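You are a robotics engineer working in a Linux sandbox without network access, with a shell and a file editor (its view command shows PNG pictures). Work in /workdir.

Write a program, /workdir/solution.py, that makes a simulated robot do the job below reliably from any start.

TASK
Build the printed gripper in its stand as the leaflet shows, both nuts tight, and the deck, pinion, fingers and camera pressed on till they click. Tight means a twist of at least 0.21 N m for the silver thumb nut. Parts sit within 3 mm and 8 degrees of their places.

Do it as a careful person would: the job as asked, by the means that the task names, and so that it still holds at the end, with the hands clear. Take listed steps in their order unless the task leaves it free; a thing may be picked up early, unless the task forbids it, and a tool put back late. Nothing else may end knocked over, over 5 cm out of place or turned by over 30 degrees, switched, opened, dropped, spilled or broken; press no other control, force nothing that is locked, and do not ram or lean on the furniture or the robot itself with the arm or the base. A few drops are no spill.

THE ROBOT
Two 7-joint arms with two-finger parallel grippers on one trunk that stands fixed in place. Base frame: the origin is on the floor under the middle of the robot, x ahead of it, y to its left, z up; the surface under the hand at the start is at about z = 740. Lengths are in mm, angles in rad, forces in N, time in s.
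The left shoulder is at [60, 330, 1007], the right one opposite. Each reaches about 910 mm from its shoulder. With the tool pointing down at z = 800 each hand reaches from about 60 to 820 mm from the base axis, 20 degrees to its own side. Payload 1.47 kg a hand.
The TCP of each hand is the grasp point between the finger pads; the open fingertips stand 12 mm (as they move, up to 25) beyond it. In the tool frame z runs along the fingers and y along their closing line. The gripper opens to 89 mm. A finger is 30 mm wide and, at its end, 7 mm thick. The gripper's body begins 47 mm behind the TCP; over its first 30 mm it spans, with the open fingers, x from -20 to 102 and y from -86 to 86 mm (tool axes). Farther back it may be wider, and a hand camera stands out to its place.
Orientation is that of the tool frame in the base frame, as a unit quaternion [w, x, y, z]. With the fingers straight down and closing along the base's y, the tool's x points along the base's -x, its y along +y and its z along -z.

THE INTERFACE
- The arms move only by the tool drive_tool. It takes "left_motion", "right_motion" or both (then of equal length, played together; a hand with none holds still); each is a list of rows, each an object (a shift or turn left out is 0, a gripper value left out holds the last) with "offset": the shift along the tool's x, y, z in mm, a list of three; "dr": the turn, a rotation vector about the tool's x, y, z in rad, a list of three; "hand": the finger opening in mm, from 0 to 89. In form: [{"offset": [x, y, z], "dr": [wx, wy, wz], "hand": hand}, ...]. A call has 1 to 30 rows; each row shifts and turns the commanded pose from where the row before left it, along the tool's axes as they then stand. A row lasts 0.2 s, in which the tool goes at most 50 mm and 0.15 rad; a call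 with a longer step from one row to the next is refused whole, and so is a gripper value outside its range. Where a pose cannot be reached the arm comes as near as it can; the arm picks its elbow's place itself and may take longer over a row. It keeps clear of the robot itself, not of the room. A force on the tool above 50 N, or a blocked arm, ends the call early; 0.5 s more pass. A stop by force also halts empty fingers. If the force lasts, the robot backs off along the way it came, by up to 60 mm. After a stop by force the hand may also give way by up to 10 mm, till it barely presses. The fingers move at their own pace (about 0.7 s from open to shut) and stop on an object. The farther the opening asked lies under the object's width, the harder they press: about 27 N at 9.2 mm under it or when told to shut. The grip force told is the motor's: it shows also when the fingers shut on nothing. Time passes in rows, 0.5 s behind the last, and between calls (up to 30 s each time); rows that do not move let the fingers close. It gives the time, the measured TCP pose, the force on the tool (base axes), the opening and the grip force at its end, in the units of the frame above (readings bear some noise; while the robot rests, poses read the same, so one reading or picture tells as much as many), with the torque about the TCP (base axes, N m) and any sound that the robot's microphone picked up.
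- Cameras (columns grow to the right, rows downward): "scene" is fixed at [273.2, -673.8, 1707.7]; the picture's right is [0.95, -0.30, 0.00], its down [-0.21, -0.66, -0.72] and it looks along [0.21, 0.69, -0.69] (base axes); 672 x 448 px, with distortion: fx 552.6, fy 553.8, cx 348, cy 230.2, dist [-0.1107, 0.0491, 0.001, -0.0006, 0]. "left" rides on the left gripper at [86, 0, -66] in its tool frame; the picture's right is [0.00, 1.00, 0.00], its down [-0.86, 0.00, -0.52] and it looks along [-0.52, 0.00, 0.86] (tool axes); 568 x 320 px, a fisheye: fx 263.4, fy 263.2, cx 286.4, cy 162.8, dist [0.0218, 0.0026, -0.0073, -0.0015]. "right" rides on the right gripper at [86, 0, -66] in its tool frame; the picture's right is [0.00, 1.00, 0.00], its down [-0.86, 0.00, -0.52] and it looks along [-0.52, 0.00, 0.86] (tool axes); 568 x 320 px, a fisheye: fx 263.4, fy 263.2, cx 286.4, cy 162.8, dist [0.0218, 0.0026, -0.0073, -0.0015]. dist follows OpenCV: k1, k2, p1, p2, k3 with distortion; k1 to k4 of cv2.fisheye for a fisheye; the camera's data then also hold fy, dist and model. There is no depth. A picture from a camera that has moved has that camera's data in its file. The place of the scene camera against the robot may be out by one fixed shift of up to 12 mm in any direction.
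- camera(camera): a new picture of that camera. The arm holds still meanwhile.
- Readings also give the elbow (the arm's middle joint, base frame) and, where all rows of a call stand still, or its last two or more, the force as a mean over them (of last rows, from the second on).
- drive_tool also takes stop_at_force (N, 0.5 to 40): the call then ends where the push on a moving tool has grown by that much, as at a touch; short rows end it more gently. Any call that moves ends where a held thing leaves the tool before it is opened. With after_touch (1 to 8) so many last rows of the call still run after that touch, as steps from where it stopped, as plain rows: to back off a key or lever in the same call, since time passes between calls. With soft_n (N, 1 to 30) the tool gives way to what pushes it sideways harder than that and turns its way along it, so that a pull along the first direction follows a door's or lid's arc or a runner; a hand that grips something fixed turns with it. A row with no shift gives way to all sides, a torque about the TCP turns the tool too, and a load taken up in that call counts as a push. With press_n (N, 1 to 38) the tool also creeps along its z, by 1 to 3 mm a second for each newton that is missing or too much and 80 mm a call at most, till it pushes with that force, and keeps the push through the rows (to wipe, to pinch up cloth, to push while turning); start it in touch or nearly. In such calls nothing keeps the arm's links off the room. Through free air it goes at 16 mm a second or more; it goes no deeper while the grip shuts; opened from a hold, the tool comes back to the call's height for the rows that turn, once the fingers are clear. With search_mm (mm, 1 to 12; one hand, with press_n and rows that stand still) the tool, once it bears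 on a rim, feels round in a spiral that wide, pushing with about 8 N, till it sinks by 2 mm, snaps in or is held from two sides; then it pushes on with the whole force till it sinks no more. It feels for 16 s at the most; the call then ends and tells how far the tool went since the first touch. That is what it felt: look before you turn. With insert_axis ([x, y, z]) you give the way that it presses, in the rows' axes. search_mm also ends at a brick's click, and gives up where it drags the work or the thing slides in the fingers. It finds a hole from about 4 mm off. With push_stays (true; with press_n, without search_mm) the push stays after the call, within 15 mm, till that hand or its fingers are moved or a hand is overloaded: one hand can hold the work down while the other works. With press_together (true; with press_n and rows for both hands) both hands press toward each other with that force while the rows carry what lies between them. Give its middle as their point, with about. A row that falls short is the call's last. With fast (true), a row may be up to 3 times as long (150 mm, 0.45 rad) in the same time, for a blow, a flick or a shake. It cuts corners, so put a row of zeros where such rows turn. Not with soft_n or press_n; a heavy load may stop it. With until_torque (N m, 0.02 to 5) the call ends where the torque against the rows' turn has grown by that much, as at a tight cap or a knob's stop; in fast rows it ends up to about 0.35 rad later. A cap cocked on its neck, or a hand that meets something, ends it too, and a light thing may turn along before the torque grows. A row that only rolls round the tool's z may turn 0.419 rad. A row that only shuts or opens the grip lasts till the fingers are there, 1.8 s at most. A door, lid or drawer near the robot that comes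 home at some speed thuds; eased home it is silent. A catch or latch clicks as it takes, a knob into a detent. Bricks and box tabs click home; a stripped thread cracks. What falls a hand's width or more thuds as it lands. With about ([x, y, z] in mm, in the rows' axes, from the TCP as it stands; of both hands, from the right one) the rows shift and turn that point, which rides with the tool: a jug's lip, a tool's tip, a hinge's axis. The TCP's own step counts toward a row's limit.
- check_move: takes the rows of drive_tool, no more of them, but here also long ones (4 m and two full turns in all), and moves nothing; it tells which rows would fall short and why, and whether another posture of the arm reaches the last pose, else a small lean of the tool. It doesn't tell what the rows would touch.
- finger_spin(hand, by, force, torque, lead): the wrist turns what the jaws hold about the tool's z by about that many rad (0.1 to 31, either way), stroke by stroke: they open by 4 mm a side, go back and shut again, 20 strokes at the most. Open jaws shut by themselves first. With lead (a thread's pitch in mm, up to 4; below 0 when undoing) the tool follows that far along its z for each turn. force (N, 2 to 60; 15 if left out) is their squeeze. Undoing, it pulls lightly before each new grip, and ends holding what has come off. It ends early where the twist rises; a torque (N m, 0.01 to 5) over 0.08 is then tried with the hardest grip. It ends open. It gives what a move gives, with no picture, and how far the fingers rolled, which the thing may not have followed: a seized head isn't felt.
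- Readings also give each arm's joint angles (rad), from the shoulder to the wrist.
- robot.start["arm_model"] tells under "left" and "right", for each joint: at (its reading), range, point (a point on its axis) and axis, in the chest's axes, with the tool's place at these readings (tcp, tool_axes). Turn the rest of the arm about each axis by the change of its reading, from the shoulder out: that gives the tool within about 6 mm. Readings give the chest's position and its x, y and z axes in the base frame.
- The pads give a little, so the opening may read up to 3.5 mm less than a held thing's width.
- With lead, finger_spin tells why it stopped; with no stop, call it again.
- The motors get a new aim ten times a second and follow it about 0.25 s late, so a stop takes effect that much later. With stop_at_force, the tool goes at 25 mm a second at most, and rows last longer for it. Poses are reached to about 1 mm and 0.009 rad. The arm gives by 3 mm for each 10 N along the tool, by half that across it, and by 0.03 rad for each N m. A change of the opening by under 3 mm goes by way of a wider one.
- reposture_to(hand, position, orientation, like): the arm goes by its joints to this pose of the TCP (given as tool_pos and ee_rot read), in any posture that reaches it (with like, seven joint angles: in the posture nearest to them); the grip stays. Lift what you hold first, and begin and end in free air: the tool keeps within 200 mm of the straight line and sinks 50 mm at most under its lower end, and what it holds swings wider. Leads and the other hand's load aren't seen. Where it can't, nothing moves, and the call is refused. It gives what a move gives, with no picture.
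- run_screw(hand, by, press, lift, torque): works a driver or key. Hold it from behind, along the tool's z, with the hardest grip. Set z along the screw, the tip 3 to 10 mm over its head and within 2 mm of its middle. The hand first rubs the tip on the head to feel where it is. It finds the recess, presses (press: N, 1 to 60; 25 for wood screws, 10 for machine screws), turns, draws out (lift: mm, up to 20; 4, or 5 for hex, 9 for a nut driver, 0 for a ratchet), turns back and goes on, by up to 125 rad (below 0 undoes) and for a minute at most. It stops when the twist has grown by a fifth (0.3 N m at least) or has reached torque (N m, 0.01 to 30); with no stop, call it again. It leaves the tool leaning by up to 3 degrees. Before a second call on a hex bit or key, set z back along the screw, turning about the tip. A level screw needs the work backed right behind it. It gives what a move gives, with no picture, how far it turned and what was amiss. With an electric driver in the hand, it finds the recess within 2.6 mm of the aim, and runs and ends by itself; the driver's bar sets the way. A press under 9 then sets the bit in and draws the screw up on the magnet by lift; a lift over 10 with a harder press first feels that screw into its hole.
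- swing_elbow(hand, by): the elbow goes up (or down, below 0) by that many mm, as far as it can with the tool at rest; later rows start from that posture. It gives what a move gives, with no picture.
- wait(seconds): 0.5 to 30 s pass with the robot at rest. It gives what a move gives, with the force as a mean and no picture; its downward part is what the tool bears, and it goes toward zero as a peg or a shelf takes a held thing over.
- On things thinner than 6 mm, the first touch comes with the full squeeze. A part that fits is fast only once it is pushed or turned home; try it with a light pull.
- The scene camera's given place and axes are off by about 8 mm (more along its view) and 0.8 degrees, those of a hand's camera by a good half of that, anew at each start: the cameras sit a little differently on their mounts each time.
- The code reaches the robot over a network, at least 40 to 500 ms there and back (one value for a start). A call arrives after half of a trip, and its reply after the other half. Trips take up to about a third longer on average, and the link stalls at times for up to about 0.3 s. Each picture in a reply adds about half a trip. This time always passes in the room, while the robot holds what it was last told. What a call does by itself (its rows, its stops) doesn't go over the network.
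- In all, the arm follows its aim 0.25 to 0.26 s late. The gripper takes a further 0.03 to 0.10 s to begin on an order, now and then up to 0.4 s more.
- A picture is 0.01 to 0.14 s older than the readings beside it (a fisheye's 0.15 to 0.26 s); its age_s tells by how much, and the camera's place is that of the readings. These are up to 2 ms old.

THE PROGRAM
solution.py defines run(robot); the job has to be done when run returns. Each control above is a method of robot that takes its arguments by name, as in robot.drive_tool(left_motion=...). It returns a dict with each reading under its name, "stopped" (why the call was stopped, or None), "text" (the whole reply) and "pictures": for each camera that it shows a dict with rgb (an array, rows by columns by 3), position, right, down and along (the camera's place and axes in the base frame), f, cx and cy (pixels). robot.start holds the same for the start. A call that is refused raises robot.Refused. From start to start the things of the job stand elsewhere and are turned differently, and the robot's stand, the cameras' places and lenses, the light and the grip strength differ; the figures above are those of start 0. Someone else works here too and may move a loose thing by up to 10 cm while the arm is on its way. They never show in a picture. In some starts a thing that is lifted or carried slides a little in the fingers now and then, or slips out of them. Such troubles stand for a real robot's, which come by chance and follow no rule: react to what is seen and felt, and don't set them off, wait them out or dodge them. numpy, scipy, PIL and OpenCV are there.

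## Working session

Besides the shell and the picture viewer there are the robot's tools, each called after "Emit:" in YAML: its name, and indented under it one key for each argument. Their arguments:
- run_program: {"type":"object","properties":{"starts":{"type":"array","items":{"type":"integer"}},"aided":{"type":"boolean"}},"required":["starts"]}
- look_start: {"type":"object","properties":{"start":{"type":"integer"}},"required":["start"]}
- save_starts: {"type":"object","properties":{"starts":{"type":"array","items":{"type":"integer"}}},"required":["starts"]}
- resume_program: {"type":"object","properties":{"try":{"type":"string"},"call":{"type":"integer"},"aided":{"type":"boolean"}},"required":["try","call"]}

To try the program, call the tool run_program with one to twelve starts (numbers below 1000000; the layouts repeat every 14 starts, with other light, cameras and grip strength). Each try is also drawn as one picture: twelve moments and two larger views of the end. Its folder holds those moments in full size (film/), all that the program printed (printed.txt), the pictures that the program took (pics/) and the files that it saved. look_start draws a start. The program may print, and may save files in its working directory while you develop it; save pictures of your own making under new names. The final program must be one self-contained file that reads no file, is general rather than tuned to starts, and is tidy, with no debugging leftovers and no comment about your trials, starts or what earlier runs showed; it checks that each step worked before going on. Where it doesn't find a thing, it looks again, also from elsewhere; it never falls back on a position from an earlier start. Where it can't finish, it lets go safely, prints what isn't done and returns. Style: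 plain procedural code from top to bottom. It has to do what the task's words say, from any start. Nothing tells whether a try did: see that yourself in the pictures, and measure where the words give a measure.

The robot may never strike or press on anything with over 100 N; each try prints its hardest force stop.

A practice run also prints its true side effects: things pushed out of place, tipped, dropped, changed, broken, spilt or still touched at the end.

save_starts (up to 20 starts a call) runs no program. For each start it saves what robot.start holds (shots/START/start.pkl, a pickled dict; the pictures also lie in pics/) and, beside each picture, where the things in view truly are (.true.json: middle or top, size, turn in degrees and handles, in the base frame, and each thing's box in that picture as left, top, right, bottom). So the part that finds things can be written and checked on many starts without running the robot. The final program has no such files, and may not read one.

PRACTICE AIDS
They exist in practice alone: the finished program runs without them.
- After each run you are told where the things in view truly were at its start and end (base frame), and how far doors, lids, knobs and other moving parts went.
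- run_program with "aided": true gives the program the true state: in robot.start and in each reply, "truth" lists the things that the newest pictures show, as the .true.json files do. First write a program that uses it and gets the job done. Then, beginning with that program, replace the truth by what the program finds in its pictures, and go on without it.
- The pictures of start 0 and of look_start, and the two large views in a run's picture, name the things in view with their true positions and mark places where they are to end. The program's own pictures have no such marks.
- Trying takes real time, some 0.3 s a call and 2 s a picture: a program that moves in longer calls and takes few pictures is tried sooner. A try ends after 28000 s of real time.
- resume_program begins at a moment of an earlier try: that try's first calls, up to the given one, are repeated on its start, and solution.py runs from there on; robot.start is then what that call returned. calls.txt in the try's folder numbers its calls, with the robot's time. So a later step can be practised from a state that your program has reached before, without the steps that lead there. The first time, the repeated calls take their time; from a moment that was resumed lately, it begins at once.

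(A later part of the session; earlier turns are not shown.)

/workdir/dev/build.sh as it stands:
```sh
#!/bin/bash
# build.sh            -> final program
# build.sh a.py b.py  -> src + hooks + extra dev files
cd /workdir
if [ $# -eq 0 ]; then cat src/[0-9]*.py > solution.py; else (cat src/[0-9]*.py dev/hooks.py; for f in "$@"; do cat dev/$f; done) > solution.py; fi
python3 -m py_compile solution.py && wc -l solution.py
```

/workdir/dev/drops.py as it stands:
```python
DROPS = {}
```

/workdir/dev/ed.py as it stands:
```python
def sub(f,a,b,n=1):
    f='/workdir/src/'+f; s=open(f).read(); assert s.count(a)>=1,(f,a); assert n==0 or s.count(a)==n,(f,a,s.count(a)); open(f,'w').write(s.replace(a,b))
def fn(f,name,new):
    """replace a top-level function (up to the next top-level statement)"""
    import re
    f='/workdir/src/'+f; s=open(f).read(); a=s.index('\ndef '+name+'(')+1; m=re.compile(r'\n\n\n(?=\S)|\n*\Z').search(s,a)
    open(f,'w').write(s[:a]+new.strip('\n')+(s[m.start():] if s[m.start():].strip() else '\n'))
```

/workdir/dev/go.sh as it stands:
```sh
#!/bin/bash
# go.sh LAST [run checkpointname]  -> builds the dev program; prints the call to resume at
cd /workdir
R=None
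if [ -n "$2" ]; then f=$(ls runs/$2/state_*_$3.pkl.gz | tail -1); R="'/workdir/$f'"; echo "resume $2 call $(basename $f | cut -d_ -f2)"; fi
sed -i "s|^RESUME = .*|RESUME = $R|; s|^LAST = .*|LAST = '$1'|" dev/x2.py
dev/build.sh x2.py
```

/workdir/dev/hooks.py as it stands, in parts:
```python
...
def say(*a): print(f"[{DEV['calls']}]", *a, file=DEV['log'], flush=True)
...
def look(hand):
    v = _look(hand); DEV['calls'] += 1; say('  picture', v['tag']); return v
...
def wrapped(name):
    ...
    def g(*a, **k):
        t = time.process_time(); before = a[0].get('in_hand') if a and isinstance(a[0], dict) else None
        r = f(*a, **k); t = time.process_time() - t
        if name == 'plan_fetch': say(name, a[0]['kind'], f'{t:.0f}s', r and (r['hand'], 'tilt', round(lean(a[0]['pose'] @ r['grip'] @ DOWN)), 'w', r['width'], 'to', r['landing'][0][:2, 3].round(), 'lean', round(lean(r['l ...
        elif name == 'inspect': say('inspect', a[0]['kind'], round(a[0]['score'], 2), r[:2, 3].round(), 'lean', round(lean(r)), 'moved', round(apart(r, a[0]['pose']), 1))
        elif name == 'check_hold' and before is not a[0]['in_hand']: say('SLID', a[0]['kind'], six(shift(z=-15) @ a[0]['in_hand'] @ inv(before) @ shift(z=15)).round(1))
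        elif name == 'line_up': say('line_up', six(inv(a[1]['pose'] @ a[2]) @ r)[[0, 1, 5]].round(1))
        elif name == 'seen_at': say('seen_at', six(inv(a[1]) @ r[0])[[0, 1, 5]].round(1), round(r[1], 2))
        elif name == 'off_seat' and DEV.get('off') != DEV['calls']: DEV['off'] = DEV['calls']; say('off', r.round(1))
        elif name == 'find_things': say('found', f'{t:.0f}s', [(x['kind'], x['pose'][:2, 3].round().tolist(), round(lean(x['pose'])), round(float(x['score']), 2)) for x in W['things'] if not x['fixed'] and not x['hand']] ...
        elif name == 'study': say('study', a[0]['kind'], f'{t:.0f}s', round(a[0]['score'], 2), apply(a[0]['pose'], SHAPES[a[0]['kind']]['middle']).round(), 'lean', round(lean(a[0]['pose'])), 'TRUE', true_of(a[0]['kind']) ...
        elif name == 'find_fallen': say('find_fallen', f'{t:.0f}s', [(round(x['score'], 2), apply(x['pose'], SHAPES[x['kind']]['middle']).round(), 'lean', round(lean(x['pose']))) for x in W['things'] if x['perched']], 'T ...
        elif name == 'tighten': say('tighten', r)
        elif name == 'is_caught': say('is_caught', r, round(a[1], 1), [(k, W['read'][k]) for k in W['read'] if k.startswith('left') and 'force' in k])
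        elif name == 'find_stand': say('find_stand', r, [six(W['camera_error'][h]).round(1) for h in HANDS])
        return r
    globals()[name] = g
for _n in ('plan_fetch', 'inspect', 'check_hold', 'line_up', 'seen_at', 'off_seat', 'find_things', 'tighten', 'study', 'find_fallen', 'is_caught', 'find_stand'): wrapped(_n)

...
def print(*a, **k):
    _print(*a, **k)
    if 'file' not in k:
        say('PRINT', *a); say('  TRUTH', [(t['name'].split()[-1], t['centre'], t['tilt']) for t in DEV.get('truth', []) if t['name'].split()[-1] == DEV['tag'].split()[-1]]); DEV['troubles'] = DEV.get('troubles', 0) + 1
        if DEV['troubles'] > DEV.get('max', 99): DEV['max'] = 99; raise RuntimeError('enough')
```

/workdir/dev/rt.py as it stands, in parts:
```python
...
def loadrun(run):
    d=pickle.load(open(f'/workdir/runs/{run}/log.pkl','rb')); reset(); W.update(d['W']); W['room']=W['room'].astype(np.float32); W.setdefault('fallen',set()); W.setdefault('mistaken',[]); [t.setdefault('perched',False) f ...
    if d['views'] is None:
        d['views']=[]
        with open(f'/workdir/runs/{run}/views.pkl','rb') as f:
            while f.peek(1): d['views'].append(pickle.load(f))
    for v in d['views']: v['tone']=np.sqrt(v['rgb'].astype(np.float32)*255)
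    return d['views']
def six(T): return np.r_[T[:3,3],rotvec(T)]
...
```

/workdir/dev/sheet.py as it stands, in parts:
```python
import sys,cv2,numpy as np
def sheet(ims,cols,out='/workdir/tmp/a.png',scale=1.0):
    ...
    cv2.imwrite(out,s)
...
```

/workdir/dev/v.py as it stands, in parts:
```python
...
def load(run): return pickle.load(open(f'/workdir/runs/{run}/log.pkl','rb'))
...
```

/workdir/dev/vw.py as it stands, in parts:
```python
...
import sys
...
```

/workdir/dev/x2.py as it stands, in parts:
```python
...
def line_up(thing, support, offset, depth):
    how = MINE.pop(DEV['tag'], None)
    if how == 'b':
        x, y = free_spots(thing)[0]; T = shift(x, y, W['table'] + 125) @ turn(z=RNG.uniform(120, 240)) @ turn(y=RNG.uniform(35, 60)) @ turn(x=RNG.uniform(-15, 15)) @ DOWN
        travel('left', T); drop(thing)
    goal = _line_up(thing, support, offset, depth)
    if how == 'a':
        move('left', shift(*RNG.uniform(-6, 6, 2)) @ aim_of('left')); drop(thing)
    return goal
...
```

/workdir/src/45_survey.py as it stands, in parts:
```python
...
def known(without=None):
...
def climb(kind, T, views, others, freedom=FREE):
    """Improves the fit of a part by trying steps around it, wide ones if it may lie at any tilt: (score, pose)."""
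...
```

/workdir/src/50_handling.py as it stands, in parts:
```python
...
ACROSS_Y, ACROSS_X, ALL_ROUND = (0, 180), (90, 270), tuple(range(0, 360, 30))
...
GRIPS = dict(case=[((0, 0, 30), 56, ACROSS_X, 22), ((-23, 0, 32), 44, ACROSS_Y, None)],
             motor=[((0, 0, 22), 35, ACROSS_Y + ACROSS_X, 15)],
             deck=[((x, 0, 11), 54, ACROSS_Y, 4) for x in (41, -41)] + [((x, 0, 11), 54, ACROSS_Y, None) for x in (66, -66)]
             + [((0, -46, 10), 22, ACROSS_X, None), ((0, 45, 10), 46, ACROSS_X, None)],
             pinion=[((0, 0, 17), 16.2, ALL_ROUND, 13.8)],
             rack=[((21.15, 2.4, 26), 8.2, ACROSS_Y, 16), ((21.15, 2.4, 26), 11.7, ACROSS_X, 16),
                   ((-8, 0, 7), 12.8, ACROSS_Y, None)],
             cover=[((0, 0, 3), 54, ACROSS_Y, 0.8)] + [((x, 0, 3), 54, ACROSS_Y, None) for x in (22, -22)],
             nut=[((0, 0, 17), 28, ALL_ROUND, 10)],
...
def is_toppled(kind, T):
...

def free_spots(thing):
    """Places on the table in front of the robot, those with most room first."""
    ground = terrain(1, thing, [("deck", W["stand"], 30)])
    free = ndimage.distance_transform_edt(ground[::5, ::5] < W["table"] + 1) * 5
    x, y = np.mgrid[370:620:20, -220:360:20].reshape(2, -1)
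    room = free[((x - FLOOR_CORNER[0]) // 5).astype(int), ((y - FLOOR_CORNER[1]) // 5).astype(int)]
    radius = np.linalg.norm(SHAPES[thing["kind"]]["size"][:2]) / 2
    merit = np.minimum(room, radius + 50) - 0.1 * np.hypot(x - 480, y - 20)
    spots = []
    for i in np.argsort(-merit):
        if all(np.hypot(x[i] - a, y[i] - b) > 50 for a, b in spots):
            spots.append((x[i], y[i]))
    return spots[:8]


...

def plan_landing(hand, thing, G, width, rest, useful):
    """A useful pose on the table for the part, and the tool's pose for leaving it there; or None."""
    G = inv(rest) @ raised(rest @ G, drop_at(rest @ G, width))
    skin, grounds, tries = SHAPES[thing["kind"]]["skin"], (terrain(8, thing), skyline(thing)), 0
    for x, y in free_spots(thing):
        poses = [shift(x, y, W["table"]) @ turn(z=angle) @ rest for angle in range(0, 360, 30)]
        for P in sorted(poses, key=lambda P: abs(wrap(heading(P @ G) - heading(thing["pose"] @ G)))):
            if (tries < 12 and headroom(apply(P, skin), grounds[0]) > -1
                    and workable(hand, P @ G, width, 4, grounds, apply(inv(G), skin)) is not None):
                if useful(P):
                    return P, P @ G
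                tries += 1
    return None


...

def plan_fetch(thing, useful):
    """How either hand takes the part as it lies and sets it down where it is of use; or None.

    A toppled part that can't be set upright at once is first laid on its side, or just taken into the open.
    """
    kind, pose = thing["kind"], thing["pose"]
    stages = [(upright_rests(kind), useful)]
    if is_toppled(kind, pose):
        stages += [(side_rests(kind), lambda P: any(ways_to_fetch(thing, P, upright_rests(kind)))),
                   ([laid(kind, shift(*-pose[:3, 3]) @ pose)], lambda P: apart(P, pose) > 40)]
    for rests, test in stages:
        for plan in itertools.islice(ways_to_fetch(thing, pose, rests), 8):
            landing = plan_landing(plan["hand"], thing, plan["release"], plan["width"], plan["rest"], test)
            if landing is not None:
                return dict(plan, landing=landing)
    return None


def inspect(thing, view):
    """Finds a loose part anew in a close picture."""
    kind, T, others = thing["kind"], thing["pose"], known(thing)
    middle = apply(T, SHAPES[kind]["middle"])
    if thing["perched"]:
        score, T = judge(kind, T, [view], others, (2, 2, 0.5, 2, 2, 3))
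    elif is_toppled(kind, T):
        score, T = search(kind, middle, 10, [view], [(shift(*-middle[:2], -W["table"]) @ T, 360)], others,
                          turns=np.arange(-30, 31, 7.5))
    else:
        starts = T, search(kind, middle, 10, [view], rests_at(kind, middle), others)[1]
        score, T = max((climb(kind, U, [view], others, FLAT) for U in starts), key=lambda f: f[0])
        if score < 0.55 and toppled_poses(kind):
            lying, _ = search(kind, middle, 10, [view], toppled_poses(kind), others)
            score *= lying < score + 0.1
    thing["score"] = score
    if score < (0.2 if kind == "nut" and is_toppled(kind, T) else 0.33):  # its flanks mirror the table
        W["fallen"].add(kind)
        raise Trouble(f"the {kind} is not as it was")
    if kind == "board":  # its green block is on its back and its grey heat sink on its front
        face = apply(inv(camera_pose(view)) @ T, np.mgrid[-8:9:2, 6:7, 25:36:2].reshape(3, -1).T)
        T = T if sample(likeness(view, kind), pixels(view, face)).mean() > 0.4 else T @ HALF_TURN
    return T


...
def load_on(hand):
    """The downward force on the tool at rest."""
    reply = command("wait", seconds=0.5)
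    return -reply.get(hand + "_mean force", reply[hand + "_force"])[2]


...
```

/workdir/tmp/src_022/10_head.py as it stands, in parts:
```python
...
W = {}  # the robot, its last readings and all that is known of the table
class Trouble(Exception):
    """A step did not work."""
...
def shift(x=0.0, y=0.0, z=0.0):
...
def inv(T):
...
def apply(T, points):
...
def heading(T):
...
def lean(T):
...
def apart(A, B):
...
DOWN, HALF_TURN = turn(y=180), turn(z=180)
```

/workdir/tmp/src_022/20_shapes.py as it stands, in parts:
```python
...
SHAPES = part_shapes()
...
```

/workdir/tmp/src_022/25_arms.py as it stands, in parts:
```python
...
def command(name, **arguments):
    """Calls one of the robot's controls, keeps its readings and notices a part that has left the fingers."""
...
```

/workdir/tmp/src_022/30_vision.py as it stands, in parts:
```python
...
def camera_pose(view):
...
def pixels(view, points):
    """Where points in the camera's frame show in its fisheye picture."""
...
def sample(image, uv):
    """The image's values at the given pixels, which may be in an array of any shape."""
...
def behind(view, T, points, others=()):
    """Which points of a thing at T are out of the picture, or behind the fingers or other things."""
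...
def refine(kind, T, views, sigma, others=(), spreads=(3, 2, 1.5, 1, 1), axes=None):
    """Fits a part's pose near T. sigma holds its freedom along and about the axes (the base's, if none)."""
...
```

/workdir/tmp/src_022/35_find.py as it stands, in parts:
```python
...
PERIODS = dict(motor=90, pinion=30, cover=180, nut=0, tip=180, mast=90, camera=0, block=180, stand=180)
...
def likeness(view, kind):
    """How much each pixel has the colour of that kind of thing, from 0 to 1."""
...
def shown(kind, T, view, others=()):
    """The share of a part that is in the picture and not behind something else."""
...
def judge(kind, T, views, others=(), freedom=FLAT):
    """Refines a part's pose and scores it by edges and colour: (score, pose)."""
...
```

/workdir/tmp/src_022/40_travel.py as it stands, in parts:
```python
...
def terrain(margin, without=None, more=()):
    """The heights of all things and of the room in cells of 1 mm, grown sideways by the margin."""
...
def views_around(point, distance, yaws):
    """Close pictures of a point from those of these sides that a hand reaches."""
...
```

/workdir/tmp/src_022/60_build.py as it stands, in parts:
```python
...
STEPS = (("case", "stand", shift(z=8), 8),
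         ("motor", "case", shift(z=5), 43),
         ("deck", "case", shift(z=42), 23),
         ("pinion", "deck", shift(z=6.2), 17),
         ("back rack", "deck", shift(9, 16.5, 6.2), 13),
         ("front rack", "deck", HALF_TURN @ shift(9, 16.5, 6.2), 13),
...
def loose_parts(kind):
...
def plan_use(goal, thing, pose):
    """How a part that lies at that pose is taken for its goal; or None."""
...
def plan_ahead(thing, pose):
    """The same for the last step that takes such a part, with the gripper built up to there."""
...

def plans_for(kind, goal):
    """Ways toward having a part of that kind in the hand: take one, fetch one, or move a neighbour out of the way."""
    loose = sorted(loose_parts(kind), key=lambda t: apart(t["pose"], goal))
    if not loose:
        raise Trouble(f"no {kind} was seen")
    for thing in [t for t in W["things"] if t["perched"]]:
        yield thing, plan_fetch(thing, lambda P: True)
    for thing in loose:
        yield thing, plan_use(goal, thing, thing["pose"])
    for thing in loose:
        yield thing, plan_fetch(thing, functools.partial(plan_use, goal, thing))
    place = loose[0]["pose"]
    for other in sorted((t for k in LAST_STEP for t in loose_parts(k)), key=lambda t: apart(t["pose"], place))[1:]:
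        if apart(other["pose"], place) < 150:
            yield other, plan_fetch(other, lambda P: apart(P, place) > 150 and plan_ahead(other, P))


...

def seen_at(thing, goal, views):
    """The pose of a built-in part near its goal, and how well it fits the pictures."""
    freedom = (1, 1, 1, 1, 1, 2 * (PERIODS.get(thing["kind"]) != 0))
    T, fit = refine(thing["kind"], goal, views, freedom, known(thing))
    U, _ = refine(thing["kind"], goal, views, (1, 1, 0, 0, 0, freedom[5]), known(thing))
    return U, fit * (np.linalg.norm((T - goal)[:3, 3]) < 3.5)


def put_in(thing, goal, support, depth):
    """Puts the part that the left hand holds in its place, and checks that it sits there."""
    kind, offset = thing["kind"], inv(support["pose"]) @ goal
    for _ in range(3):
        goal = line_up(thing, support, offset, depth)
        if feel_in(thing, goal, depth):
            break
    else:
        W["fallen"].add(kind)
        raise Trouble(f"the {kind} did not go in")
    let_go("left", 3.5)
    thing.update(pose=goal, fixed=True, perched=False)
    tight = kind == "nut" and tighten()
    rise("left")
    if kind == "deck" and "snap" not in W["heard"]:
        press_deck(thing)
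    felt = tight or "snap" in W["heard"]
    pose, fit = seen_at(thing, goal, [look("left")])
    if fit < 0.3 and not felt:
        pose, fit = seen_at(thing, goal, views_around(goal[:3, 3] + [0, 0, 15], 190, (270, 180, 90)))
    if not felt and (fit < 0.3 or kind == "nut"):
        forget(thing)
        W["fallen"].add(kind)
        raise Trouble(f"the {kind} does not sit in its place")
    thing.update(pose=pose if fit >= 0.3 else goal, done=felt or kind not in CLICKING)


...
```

```bash
cd /workdir/dev; cat > m2.py <<'E'
"""replay the seen_at calls"""
from rt import *
import rt,sys,re,time
kinds=sys.argv[1].split(',')
for run in sys.argv[2:]:
    L=open(f'/workdir/runs/{run}/dev.txt').read().split('\n'); V=None
    for a,b in zip(L,L[1:]):
        m=re.match(r'\[\d+\] seen_at .* ([\d.]+)$',b)
        if not m or 'picture' not in a: continue
        i=int(a.split('picture ')[1].split(':')[0]); name=a.split(':')[1]; kind=name.split()[-1]
        if kinds!=['all'] and kind not in kinds: continue
        if V is None: V=loadrun(run)
        v=V[i]; W['things']=v['things']
        step=[s for s in STEPS if s[0]==name][0]; g=W['built'][step[1]]['pose']@step[2]
        th=min([t for t in v['things'] if t['kind']==kind and t['fixed']],key=lambda t:apart(t['pose'],g))
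        goal=th['pose']; o=known(th)
        U,fit=seen_at(th,goal,[v])
        like, points = likeness(v, kind), SHAPES[kind]["skin"]
        points = points[~behind(v, U, points, o)]
        inside = sample(like, pixels(v, apply(inv(camera_pose(v)) @ U, points))).mean()
        s0,T0=judge(kind,goal,[v],o,(1,1,1,1,1,2))
        s1,T1=climb(kind,goal,[v],o)
        print(kind,run[4:],i,'was',m[1],'fit',round(fit,2),'inside %.2f'%inside,'shown %.2f'%shown(kind,U,v,o),'judge %.2f'%s0,'climb %.2f'%s1,six(inv(goal)@T1).round(1),flush=True)
E
K=rack,case,motor,cover,tip,board,mast
(python3 m2.py $K 022_start{14,15,16,17,18} 021_start{0,3,7,9} > ../tmp/m1a.txt &  python3 m2.py $K 022_start{19,20,22,24} 021_start{8,12,10,11,13} > ../tmp/m1b.txt; wait); cat ../tmp/m1[ab].txt | sort -k1,1 -k7,7n | grep "^rack\|^board"
```

```text
board start13 86 was 0.33 fit 0.33 inside 0.27 shown 0.72 judge 0.17 climb 0.33 [ -0.5 -17.9   5.7 -28.8   0.2  -0.8]
board start15 92 was 0.41 fit 0.41 inside 0.26 shown 0.68 judge 0.21 climb 0.36 [-2.   3.7 -1.4 -0.8  2.4 -3.2]
board start19 107 was 0.53 fit 0.53 inside 0.27 shown 0.68 judge 0.27 climb 0.38 [-0.4 -0.2  1.6  3.9  0.2 -0.3]
board start14 96 was 0.6 fit 0.6 inside 0.21 shown 0.73 judge 0.26 climb 0.30 [-5.8 -0.3  5.8  4.9 -1.8 -1.3]
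board start17 86 was 0.62 fit 0.62 inside 0.18 shown 0.68 judge 0.26 climb 0.40 [ 0.  -1.8  1.9 -3.7  0.3  0.5]
board start7 212 was 0.62 fit 0.62 inside 0.21 shown 0.72 judge 0.29 climb 0.42 [-1.1 -1.3  0.6 -3.1  1.9  1.5]
board start24 90 was 0.63 fit 0.63 inside 0.16 shown 0.72 judge 0.25 climb 0.33 [ 0.7 -1.9  2.6 -1.8 -0.9 -0.1]
board start12 123 was 0.67 fit 0.67 inside 0.22 shown 0.72 judge 0.31 climb 0.40 [-0.  -2.   1.9 -3.8 -0.6 -0.2]
board start18 95 was 0.69 fit 0.69 inside 0.19 shown 0.70 judge 0.30 climb 0.33 [ 0.2 -1.7  1.4 -2.4 -0.6 -0.6]
board start16 82 was 0.8 fit 0.8 inside 0.24 shown 0.68 judge 0.37 climb 0.36 [-0.5 -1.4  1.6 -1.3  0.2  0.4]
board start11 90 was 0.87 fit 0.87 inside 0.24 shown 0.72 judge 0.42 climb 0.41 [-0.7 -1.9  1.4 -0.4  0.8  0.2]
board start9 202 was 0.89 fit 0.89 inside 0.24 shown 0.75 judge 0.42 climb 0.43 [-0.7 -0.7  0.6 -1.3  2.6  1. ]
rack start24 46 was 0.4 fit 0.4 inside 0.74 shown 0.23 judge 0.33 climb 0.60 [ -0.9   0.1   6.8   1.  -11.1  -0.6]
rack start3 107 was 0.48 fit 0.48 inside 0.80 shown 0.23 judge 0.39 climb 0.64 [-1.  -0.6  2.6  0.  -1.2 -1.2]
rack start20 42 was 0.5 fit 0.5 inside 0.16 shown 0.23 judge 0.19 climb 0.58 [-11.4   0.   15.2  -0.8  14.3  -0.9]
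rack start13 48 was 0.51 fit 0.51 inside 0.68 shown 0.23 judge 0.43 climb 0.59 [-0.7 -0.2  2.6 -0.7 -2.5 -0.5]
rack start20 46 was 0.53 fit 0.53 inside 0.64 shown 0.23 judge 0.42 climb 0.62 [-4.4 -0.   6.2  0.9 -3.1  1.3]
rack start11 43 was 0.56 fit 0.56 inside 0.94 shown 0.23 judge 0.54 climb 0.65 [ 7.6  0.3  9.1 -0.5 -0.7  0. ]
rack start11 47 was 0.57 fit 0.57 inside 0.72 shown 0.23 judge 0.48 climb 0.65 [-1.1  0.1  3.1  0.3 -2.   0.1]
rack start16 44 was 0.57 fit 0.57 inside 0.69 shown 0.23 judge 0.48 climb 0.62 [-0.9  0.1  3.   0.  -2.2 -0.7]
rack start17 45 was 0.58 fit 0.58 inside 0.83 shown 0.23 judge 0.52 climb 0.69 [-2.4  0.3  3.7  0.9 -1.8  0.4]
rack start14 48 was 0.59 fit 0.59 inside 0.49 shown 0.23 judge 0.43 climb 0.47 [ 7.6  0.6  2.4  1.  -6.8 -1.1]
rack start3 89 was 0.59 fit 0.59 inside 0.63 shown 0.23 judge 0.46 climb 0.59 [ 0.1  0.1  0.6 -0.7  4.1 -0.2]
rack start0 93 was 0.6 fit 0.6 inside 0.73 shown 0.23 judge 0.50 climb 0.62 [ 5.9  0.2  7.8 -0.3 -0.2 -0.4]
rack start12 72 was 0.61 fit 0.61 inside 0.50 shown 0.23 judge 0.40 climb 0.49 [ 2.4 -0.4  2.9 -0.6  0.4  0.4]
rack start7 81 was 0.61 fit 0.61 inside 0.75 shown 0.23 judge 0.52 climb 0.71 [-2.4 -0.2  4.5  0.5 -2.5  0.5]
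rack start0 103 was 0.63 fit 0.63 inside 0.80 shown 0.23 judge 0.57 climb 0.71 [-1.3  0.2  2.4 -1.2 -1.  -2. ]
rack start14 44 was 0.63 fit 0.63 inside 0.86 shown 0.23 judge 0.54 climb 0.64 [ 6.6  0.   8.5 -0.3 -0.1  1.1]
rack start8 65 was 0.63 fit 0.63 inside 0.47 shown 0.23 judge 0.41 climb 0.49 [ 6.8  0.9  4.   0.4 -3.   0.3]
rack start12 68 was 0.64 fit 0.64 inside 0.86 shown 0.23 judge 0.57 climb 0.67 [ 5.5  0.3  7.6 -0.5 -0.4  0.2]
rack start18 51 was 0.67 fit 0.67 inside 0.47 shown 0.23 judge 0.45 climb 0.44 [11.8  0.6 16.9 -0.3  2.3 -0. ]
rack start24 42 was 0.67 fit 0.67 inside 0.55 shown 0.23 judge 0.49 climb 0.56 [-1.6  0.3  0.9  0.5  5.1 -0.4]
rack start9 85 was 0.67 fit 0.67 inside 0.81 shown 0.23 judge 0.61 climb 0.75 [-0.9 -0.2  3.  -0.3 -2.1 -0.6]
rack start16 40 was 0.68 fit 0.68 inside 0.57 shown 0.23 judge 0.50 climb 0.57 [-3.3  0.1  1.3 -0.6  7.  -1.2]
rack start19 69 was 0.68 fit 0.68 inside 0.56 shown 0.23 judge 0.51 climb 0.54 [ 2.3 -0.1  2.6 -0.4  0.1 -0. ]
rack start7 57 was 0.68 fit 0.68 inside 0.59 shown 0.23 judge 0.45 climb 0.59 [-0.9 -0.5  1.9 -1.   0.7 -2.1]
rack start18 47 was 0.69 fit 0.69 inside 0.53 shown 0.23 judge 0.50 climb 0.54 [ 3.3  0.6 -2.6  0.5 -2.   0.2]
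rack start19 65 was 0.7 fit 0.7 inside 0.61 shown 0.23 judge 0.54 climb 0.61 [-2.5  0.3  1.   0.4  4.  -0.2]
rack start22 61 was 0.72 fit 0.72 inside 0.46 shown 0.23 judge 0.49 climb 0.57 [-3.6  0.2  3.   0.4  3.2  1.2]
rack start22 65 was 0.72 fit 0.72 inside 0.54 shown 0.23 judge 0.52 climb 0.47 [ 6.4  0.5  2.5 -0.3 -4.7 -2.1]
rack start15 51 was 0.73 fit 0.73 inside 0.56 shown 0.23 judge 0.53 climb 0.62 [ 2.9 -0.5  2.3 -0.8 -0.2  1. ]
rack start8 61 was 0.75 fit 0.75 inside 0.50 shown 0.23 judge 0.50 climb 0.56 [-2.7 -0.1  4.5  0.6  3.3 -0.4]
rack start9 81 was 0.75 fit 0.75 inside 0.51 shown 0.23 judge 0.55 climb 0.57 [-3.1 -0.   3.2 -0.6  4.3 -0.3]
rack start13 41 was 0.78 fit 0.78 inside 0.54 shown 0.23 judge 0.57 climb 0.62 [-3.  -0.6  1.7  0.7  4.2  1.7]
rack start17 41 was 0.8 fit 0.8 inside 0.62 shown 0.23 judge 0.62 climb 0.63 [-2.5 -0.1  2.2  0.7  1.9  0.9]
rack start15 47 was 0.81 fit 0.81 inside 0.60 shown 0.23 judge 0.60 climb 0.63 [-0.4 -0.5  1.4  0.4 -0.9  0.1]
```

```bash
cd /workdir/dev; cat ../tmp/m1[ab].txt | sort -k1,1 -k7,7n | grep -v "^rack\|^board" | awk '{k=$1; n[k]++; if(n[k]<=3) print}'; python3 vw.py 022_start24 340 46:rack 42:rack 90:board; cp ../tmp/o.png ../tmp/o1.png; python3 vw.py 022_start15 340 92:board 47:rack 51:rack;  python3 -c "
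import cv2,numpy as np
cv2.imwrite('/workdir/tmp/o.png',np.vstack([cv2.imread('/workdir/tmp/o1.png'),cv2.imread('/workdir/tmp/o.png')]))"
```

```text
case start13 22 was 0.54 fit 0.54 inside 0.95 shown 0.97 judge 0.39 climb 0.50 [ 0.5  1.   0.7 -0.2  0.6 -0.4]
case start16 21 was 0.64 fit 0.64 inside 0.90 shown 1.00 judge 0.47 climb 0.48 [ 0.3  0.2  1.3 -0.  -0.2 -0.3]
case start20 25 was 0.65 fit 0.65 inside 0.94 shown 0.97 judge 0.48 climb 0.49 [ 0.6  0.4  0.5 -0.4 -0.2  0.4]
cover start24 50 was 0.84 fit 0.84 inside 0.83 shown 0.88 judge 0.54 climb 0.76 [-0.9  0.9  1.2  0.2 -0.2 -0.4]
cover start13 52 was 0.85 fit 0.85 inside 0.92 shown 0.84 judge 0.80 climb 0.80 [ 0.4 -0.3  0.7 -0.1 -0.   0.1]
cover start14 52 was 0.87 fit 0.87 inside 0.90 shown 0.90 judge 0.80 climb 0.82 [ 0.   0.6  0.5 -0.1  0.1 -0.2]
mast start18 103 was 0.68 fit 0.68 inside 0.69 shown 0.64 judge 0.56 climb 0.63 [ 14.8   0.4  -5.2   1.5 -22.2  -0.8]
mast start16 104 was 0.72 fit 0.72 inside 0.83 shown 0.64 judge 0.65 climb 0.71 [ 0.2  0.4 -3.   1.   2.6  0.2]
mast start13 90 was 0.73 fit 0.73 inside 0.79 shown 0.64 judge 0.62 climb 0.70 [ 0.9  0.1 -2.9 -0.2  1.6 -2.1]
motor start18 35 was 0.59 fit 0.59 inside 0.99 shown 0.60 judge 0.23 climb 0.34 [-0.7  0.2  1.  -0.7  0.1  0.3]
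motor start16 28 was 0.67 fit 0.67 inside 1.00 shown 0.62 judge 0.28 climb 0.38 [-1.7  0.6  2.1 -0.1  0.4 -0.9]
motor start7 45 was 0.69 fit 0.69 inside 1.00 shown 0.65 judge 0.27 climb 0.35 [ 1.2 -0.5  2.3  0.2 -0.9 -0.3]
tip start24 80 was 0.46 fit 0.46 inside 0.84 shown 0.79 judge 0.37 climb 0.72 [-0.3 -1.2  0.4  1.8 -0.8 -0.6]
tip start7 205 was 0.61 fit 0.61 inside 0.94 shown 0.77 judge 0.39 climb 0.71 [ 0.2 -0.2  1.   2.5 -1.9  0.8]
tip start12 104 was 0.66 fit 0.66 inside 0.88 shown 0.81 judge 0.53 climb 0.86 [-0.6 -1.4  1.3  1.7 -0.5 -0.5]
```

View /workdir/tmp/o.png

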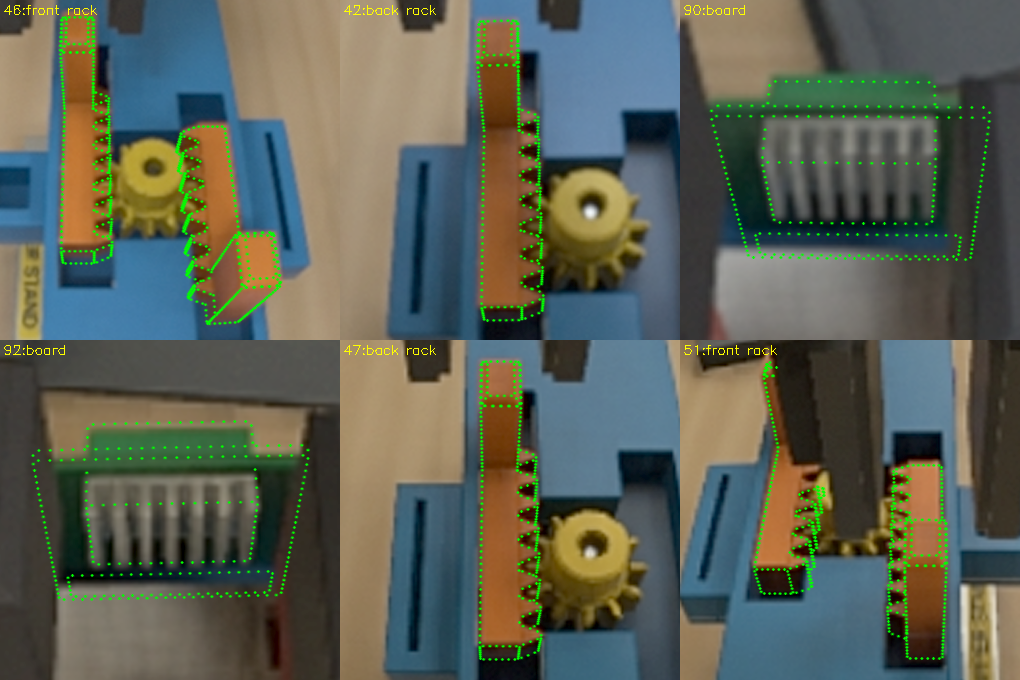

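```bash
cd /workdir/dev; python3 - <<'E'
from ed import *
sub('50_handling.py','''    thing["score"] = score
    if score < (0.2 if kind == "nut" and is_toppled(kind, T) else 0.33):  # its flanks mirror the table
''','''    thing["score"] = score
    least = 0.2 if kind == "nut" and is_toppled(kind, T) else 0.33  # a nut's flanks mirror the table
    if score < least + 0.2 * (np.linalg.norm(apply(T, SHAPES[kind]["middle"]) - middle) > 4):
''')
sub('50_handling.py','''cover=[((0, 0, 3), 54, ACROSS_Y, 0.8)] + [((x, 0, 3), 54, ACROSS_Y, None) for x in (22, -22)],''',
'''cover=[((0, 0, 3), 54, ACROSS_Y, 0.8)] + [((x, 0, 3), 54, ACROSS_Y, None) for x in (22, -22, 44, -44, 62, -62)],''')
sub('50_handling.py','''def free_spots(thing):
    """Places on the table in front of the robot, those with most room first."""
    ground = terrain(1, thing, [("deck", W["stand"], 30)])
''','''def free_spots(thing, shunned):
    """Places on the table in front of the robot, those with most room first, far from the shunned things."""
    ground = terrain(1, thing, [("deck", W["stand"], 30)] + [(t["kind"], t["pose"], 60) for t in shunned])
''')
sub('50_handling.py','def plan_landing(hand, thing, G, width, rest, useful):','def plan_landing(hand, thing, G, width, rest, useful, shunned=()):')
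sub('50_handling.py','for x, y in free_spots(thing):','for x, y in free_spots(thing, shunned):')
sub('50_handling.py','def plan_fetch(thing, useful):','def plan_fetch(thing, useful, shunned=()):')
sub('50_handling.py','plan["width"], plan["rest"], test)','plan["width"], plan["rest"], test, shunned)')
fn('60_build.py','plans_for','''
def gap_to(thing, other, pose):
    """How far a thing is from the other one at that pose, seen from above."""
    a, b = (apply(T, SHAPES[t["kind"]]["skin"])[:, :2] for t, T in ((thing, thing["pose"]), (other, pose)))
    return spatial.distance.cdist(a, b).min()


def plans_for(kind, goal):
    """Ways toward having a part of that kind in the hand: take one, fetch one, or move a neighbour out of the way."""
    loose = sorted(loose_parts(kind), key=lambda t: apart(t["pose"], goal))
    if not loose:
        raise Trouble(f"no {kind} was seen")
    for thing in [t for t in W["things"] if t["perched"]]:
        yield thing, plan_fetch(thing, lambda P: True)
    for thing in loose:
        yield thing, plan_use(goal, thing, thing["pose"])
    for thing in loose:
        yield thing, plan_fetch(thing, functools.partial(plan_use, goal, thing))
    pairs = [(gap_to(thing, other, other["pose"]), thing, other)
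             for thing in loose for k in LAST_STEP for other in loose_parts(k) if other is not thing]
    for gap, thing, other in sorted(pairs, key=lambda p: p[0]):
        if gap < 100:
            yield other, plan_fetch(other, lambda P: gap_to(thing, other, P) > gap + 30 and plan_ahead(other, P), [thing])
''')
sub('50_handling.py','''    reply = command("wait", seconds=0.5)
    return -reply.get(hand + "_mean force", reply[hand + "_force"])[2]
''','''    return -command("wait", seconds=0.5)[hand + "_mean force"][2]
''')
E
grep -h "right_mean\|right.*mean" -m2 ../runs/02*/dev.txt | head -3; cat c8.py | head -40
```

```text
"""offline: make_room + plan of every step on the 12 surveyed layouts"""
from rt import *
import rt,time,sys
def fake_take(thing,plan): return True
def fake_down(thing,landing,T): out.append('<'+thing['kind']+'>'); thing['pose']=landing
rt.take=fake_take; rt.set_down=fake_down
for s in map(int,sys.argv[1:]):
    V,A=loadcal(s); W.update(pickle.load(open(f'/workdir/tmp/W{s}.pkl','rb'))); [t.setdefault("perched",False) for t in W["things"]]; W["read"]=pickle.load(open(f'/workdir/shots/{s}/start.pkl','rb')); map_room(V); B={'stand':W['things'][0]}
    for k,T in known():
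        if k=='cover': add_thing('rest',raised(T,-REST_HEIGHT),True)
    out=[]; t0=time.time()
    for name,sup,off,depth in STEPS:
        kind=kind_of(name); goal=B[sup]['pose']@off
        if name in('case','deck'): t=time.time(); make_room(); out.append(f'room{time.time()-t:.0f}s')
        for _ in range(4):
            th,p=next((p for p in plans_for(kind,goal) if p[1]),(loose_parts(kind)[0],None))
            if p is None or 'landing' not in p: out.append(kind+(':NONE' if p is None else '')); break
            out.append(f"[{th['kind']} {p['hand'][0]} t{lean(th['pose']@p['grip']@DOWN):.0f}]"); th["pose"]=p["landing"][0]
        th.update(pose=goal,fixed=True); B[name]=th
    print(s,*out,f'{time.time()-t0:.0f}s',flush=True)
```

```bash
cd /workdir/dev; python3 - <<'E'
from ed import *
fn('60_build.py','seen_at','''
def seen_at(thing, goal, views):
    """The pose of a built-in part near its goal, and how well it fits the pictures."""
    freedom = (1, 1, 0, 0, 0, 2 * (PERIODS.get(thing["kind"]) != 0))
    T, fit = refine(thing["kind"], goal, views, (1, 1, 1, 1, 1, freedom[5]), known(thing))
    return refine(thing["kind"], goal, views, freedom, known(thing))[0], fit * (np.linalg.norm((T - goal)[:3, 3]) < 3.5)


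def is_astray(thing, goal, views):
    """Whether the pictures show a part clearly better beside or above its goal than at it."""
    kind, middle = thing["kind"], SHAPES[thing["kind"]]["middle"]
    at_goal, _ = judge(kind, goal, views, known(thing), (1, 1, 1, 2, 2, 2))
    score, T = climb(kind, goal, views, known(thing))
    return score > at_goal + 0.1 and np.linalg.norm(apply(T, middle) - apply(goal, middle)) > 4.5
''')
sub('60_build.py','''    pose, fit = seen_at(thing, goal, [look("left")])
    if fit < 0.3 and not felt:
        pose, fit = seen_at(thing, goal, views_around(goal[:3, 3] + [0, 0, 15], 190, (270, 180, 90)))
    if not felt and (fit < 0.3 or kind == "nut"):
''','''    views = [look("left")] + ([] if felt else views_around(goal[:3, 3] + [0, 0, 15], 180, (225, 135)))
    pose, fit = seen_at(thing, goal, views)
    if not felt and (fit < 0.3 or kind == "nut" or is_astray(thing, goal, views)):
''')
s=open('hooks.py').read()
s=s.replace("""        elif name == 'tighten':""","""        elif name == 'is_astray':
            k_, o_ = a[0]['kind'], known(a[0]); c_ = climb(k_, a[1], a[2], o_)
            say('is_astray', k_, r, f'{t:.0f}s', len(a[2]), round(judge(k_, a[1], a[2], o_, (1, 1, 1, 2, 2, 2))[0], 2), round(c_[0], 2), six(shift(*-SHAPES[k_]['middle']) @ inv(a[1]) @ c_[1] @ shift(*SHAPES[k_]['middle'])).round(1))
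        elif name == 'tighten':""").replace("'is_caught', 'find_stand'):","'is_caught', 'find_stand', 'is_astray'):")
open('hooks.py','w').write(s)
s=open('x2.py').read()
s=s.replace("free_spots(thing)[0]","free_spots(thing, ())[0]").replace("""    if how == 'a':""","""    if how == 'c': thing['in_hand'] = thing['in_hand'] @ shift(RNG.choice([-6.3, 6.3])); say('SHIFTED')
    if how == 'a':""")
open('x2.py','w').write(s)
E
cat > m3.py <<'E'
from rt import *
import rt,time,sys
V=loadrun('022_start22'); W['read']=pickle.load(open('/workdir/shots/8/start.pkl','rb'))
print([(t['kind'],t['pose'][:2,3].round().tolist(),round(heading(t['pose']))) for t in W['things'] if not t['fixed']])
goal=W['built']['deck']['pose']@STEPS[6][2]
if len(sys.argv)>1: GRIPS['cover']=GRIPS['cover'][:3]
for _ in range(5):
    t0=time.time(); th,p=next((p for p in plans_for('cover',goal) if p[1]),(None,None))
    if p is None or 'landing' not in p: print('direct' if p else 'NONE',time.time()-t0); break
    print(th['kind'],p['hand'],lean(th['pose']@p['grip']@DOWN).round(),p['grip'][:3,3],'->',p['landing'][0][:2,3],time.time()-t0); th['pose']=p['landing'][0]
E
python3 m3.py; python3 m3.py x
```

```text
[('finger', [611.0, 84.0], 75), ('tip', [699.0, 239.0], 59), ('mast', [712.0, -78.0], 66), ('cover', [498.0, -23.0], 17), ('nut', [530.0, -66.0], 6), ('block', [725.0, -49.0], 65), ('camera', [705.0, 169.0], -5), ('finger', [423.0, 212.0], 176), ('nut', [490.0, 20.0], 0), ('tip', [337.0, 108.0], 119), ('board', [460.0, 136.0], 30)]
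cover left 0.0 [-44.     0.    23.37] -> [370. -80.] 0.876640796661377
direct 0.05585622787475586
[('finger', [611.0, 84.0], 75), ('tip', [699.0, 239.0], 59), ('mast', [712.0, -78.0], 66), ('cover', [498.0, -23.0], 17), ('nut', [530.0, -66.0], 6), ('block', [725.0, -49.0], 65), ('camera', [705.0, 169.0], -5), ('finger', [423.0, 212.0], 176), ('nut', [490.0, 20.0], 0), ('tip', [337.0, 108.0], 119), ('board', [460.0, 136.0], 30)]
nut left 0.0 [-0.    0.   29.91] -> [ 430. -200.] 1.196056604385376
cover left 0.0 [-22.     0.    23.37] -> [370. -40.] 0.42088747024536133
direct 0.050459861755371094
```

```bash
cd /workdir; echo "DROPS = {28: {'back rack': 'c'}, 29: {'front rack': 'c'}}" > dev/drops.py; dev/go.sh camera
```

```text
2019 solution.py
```

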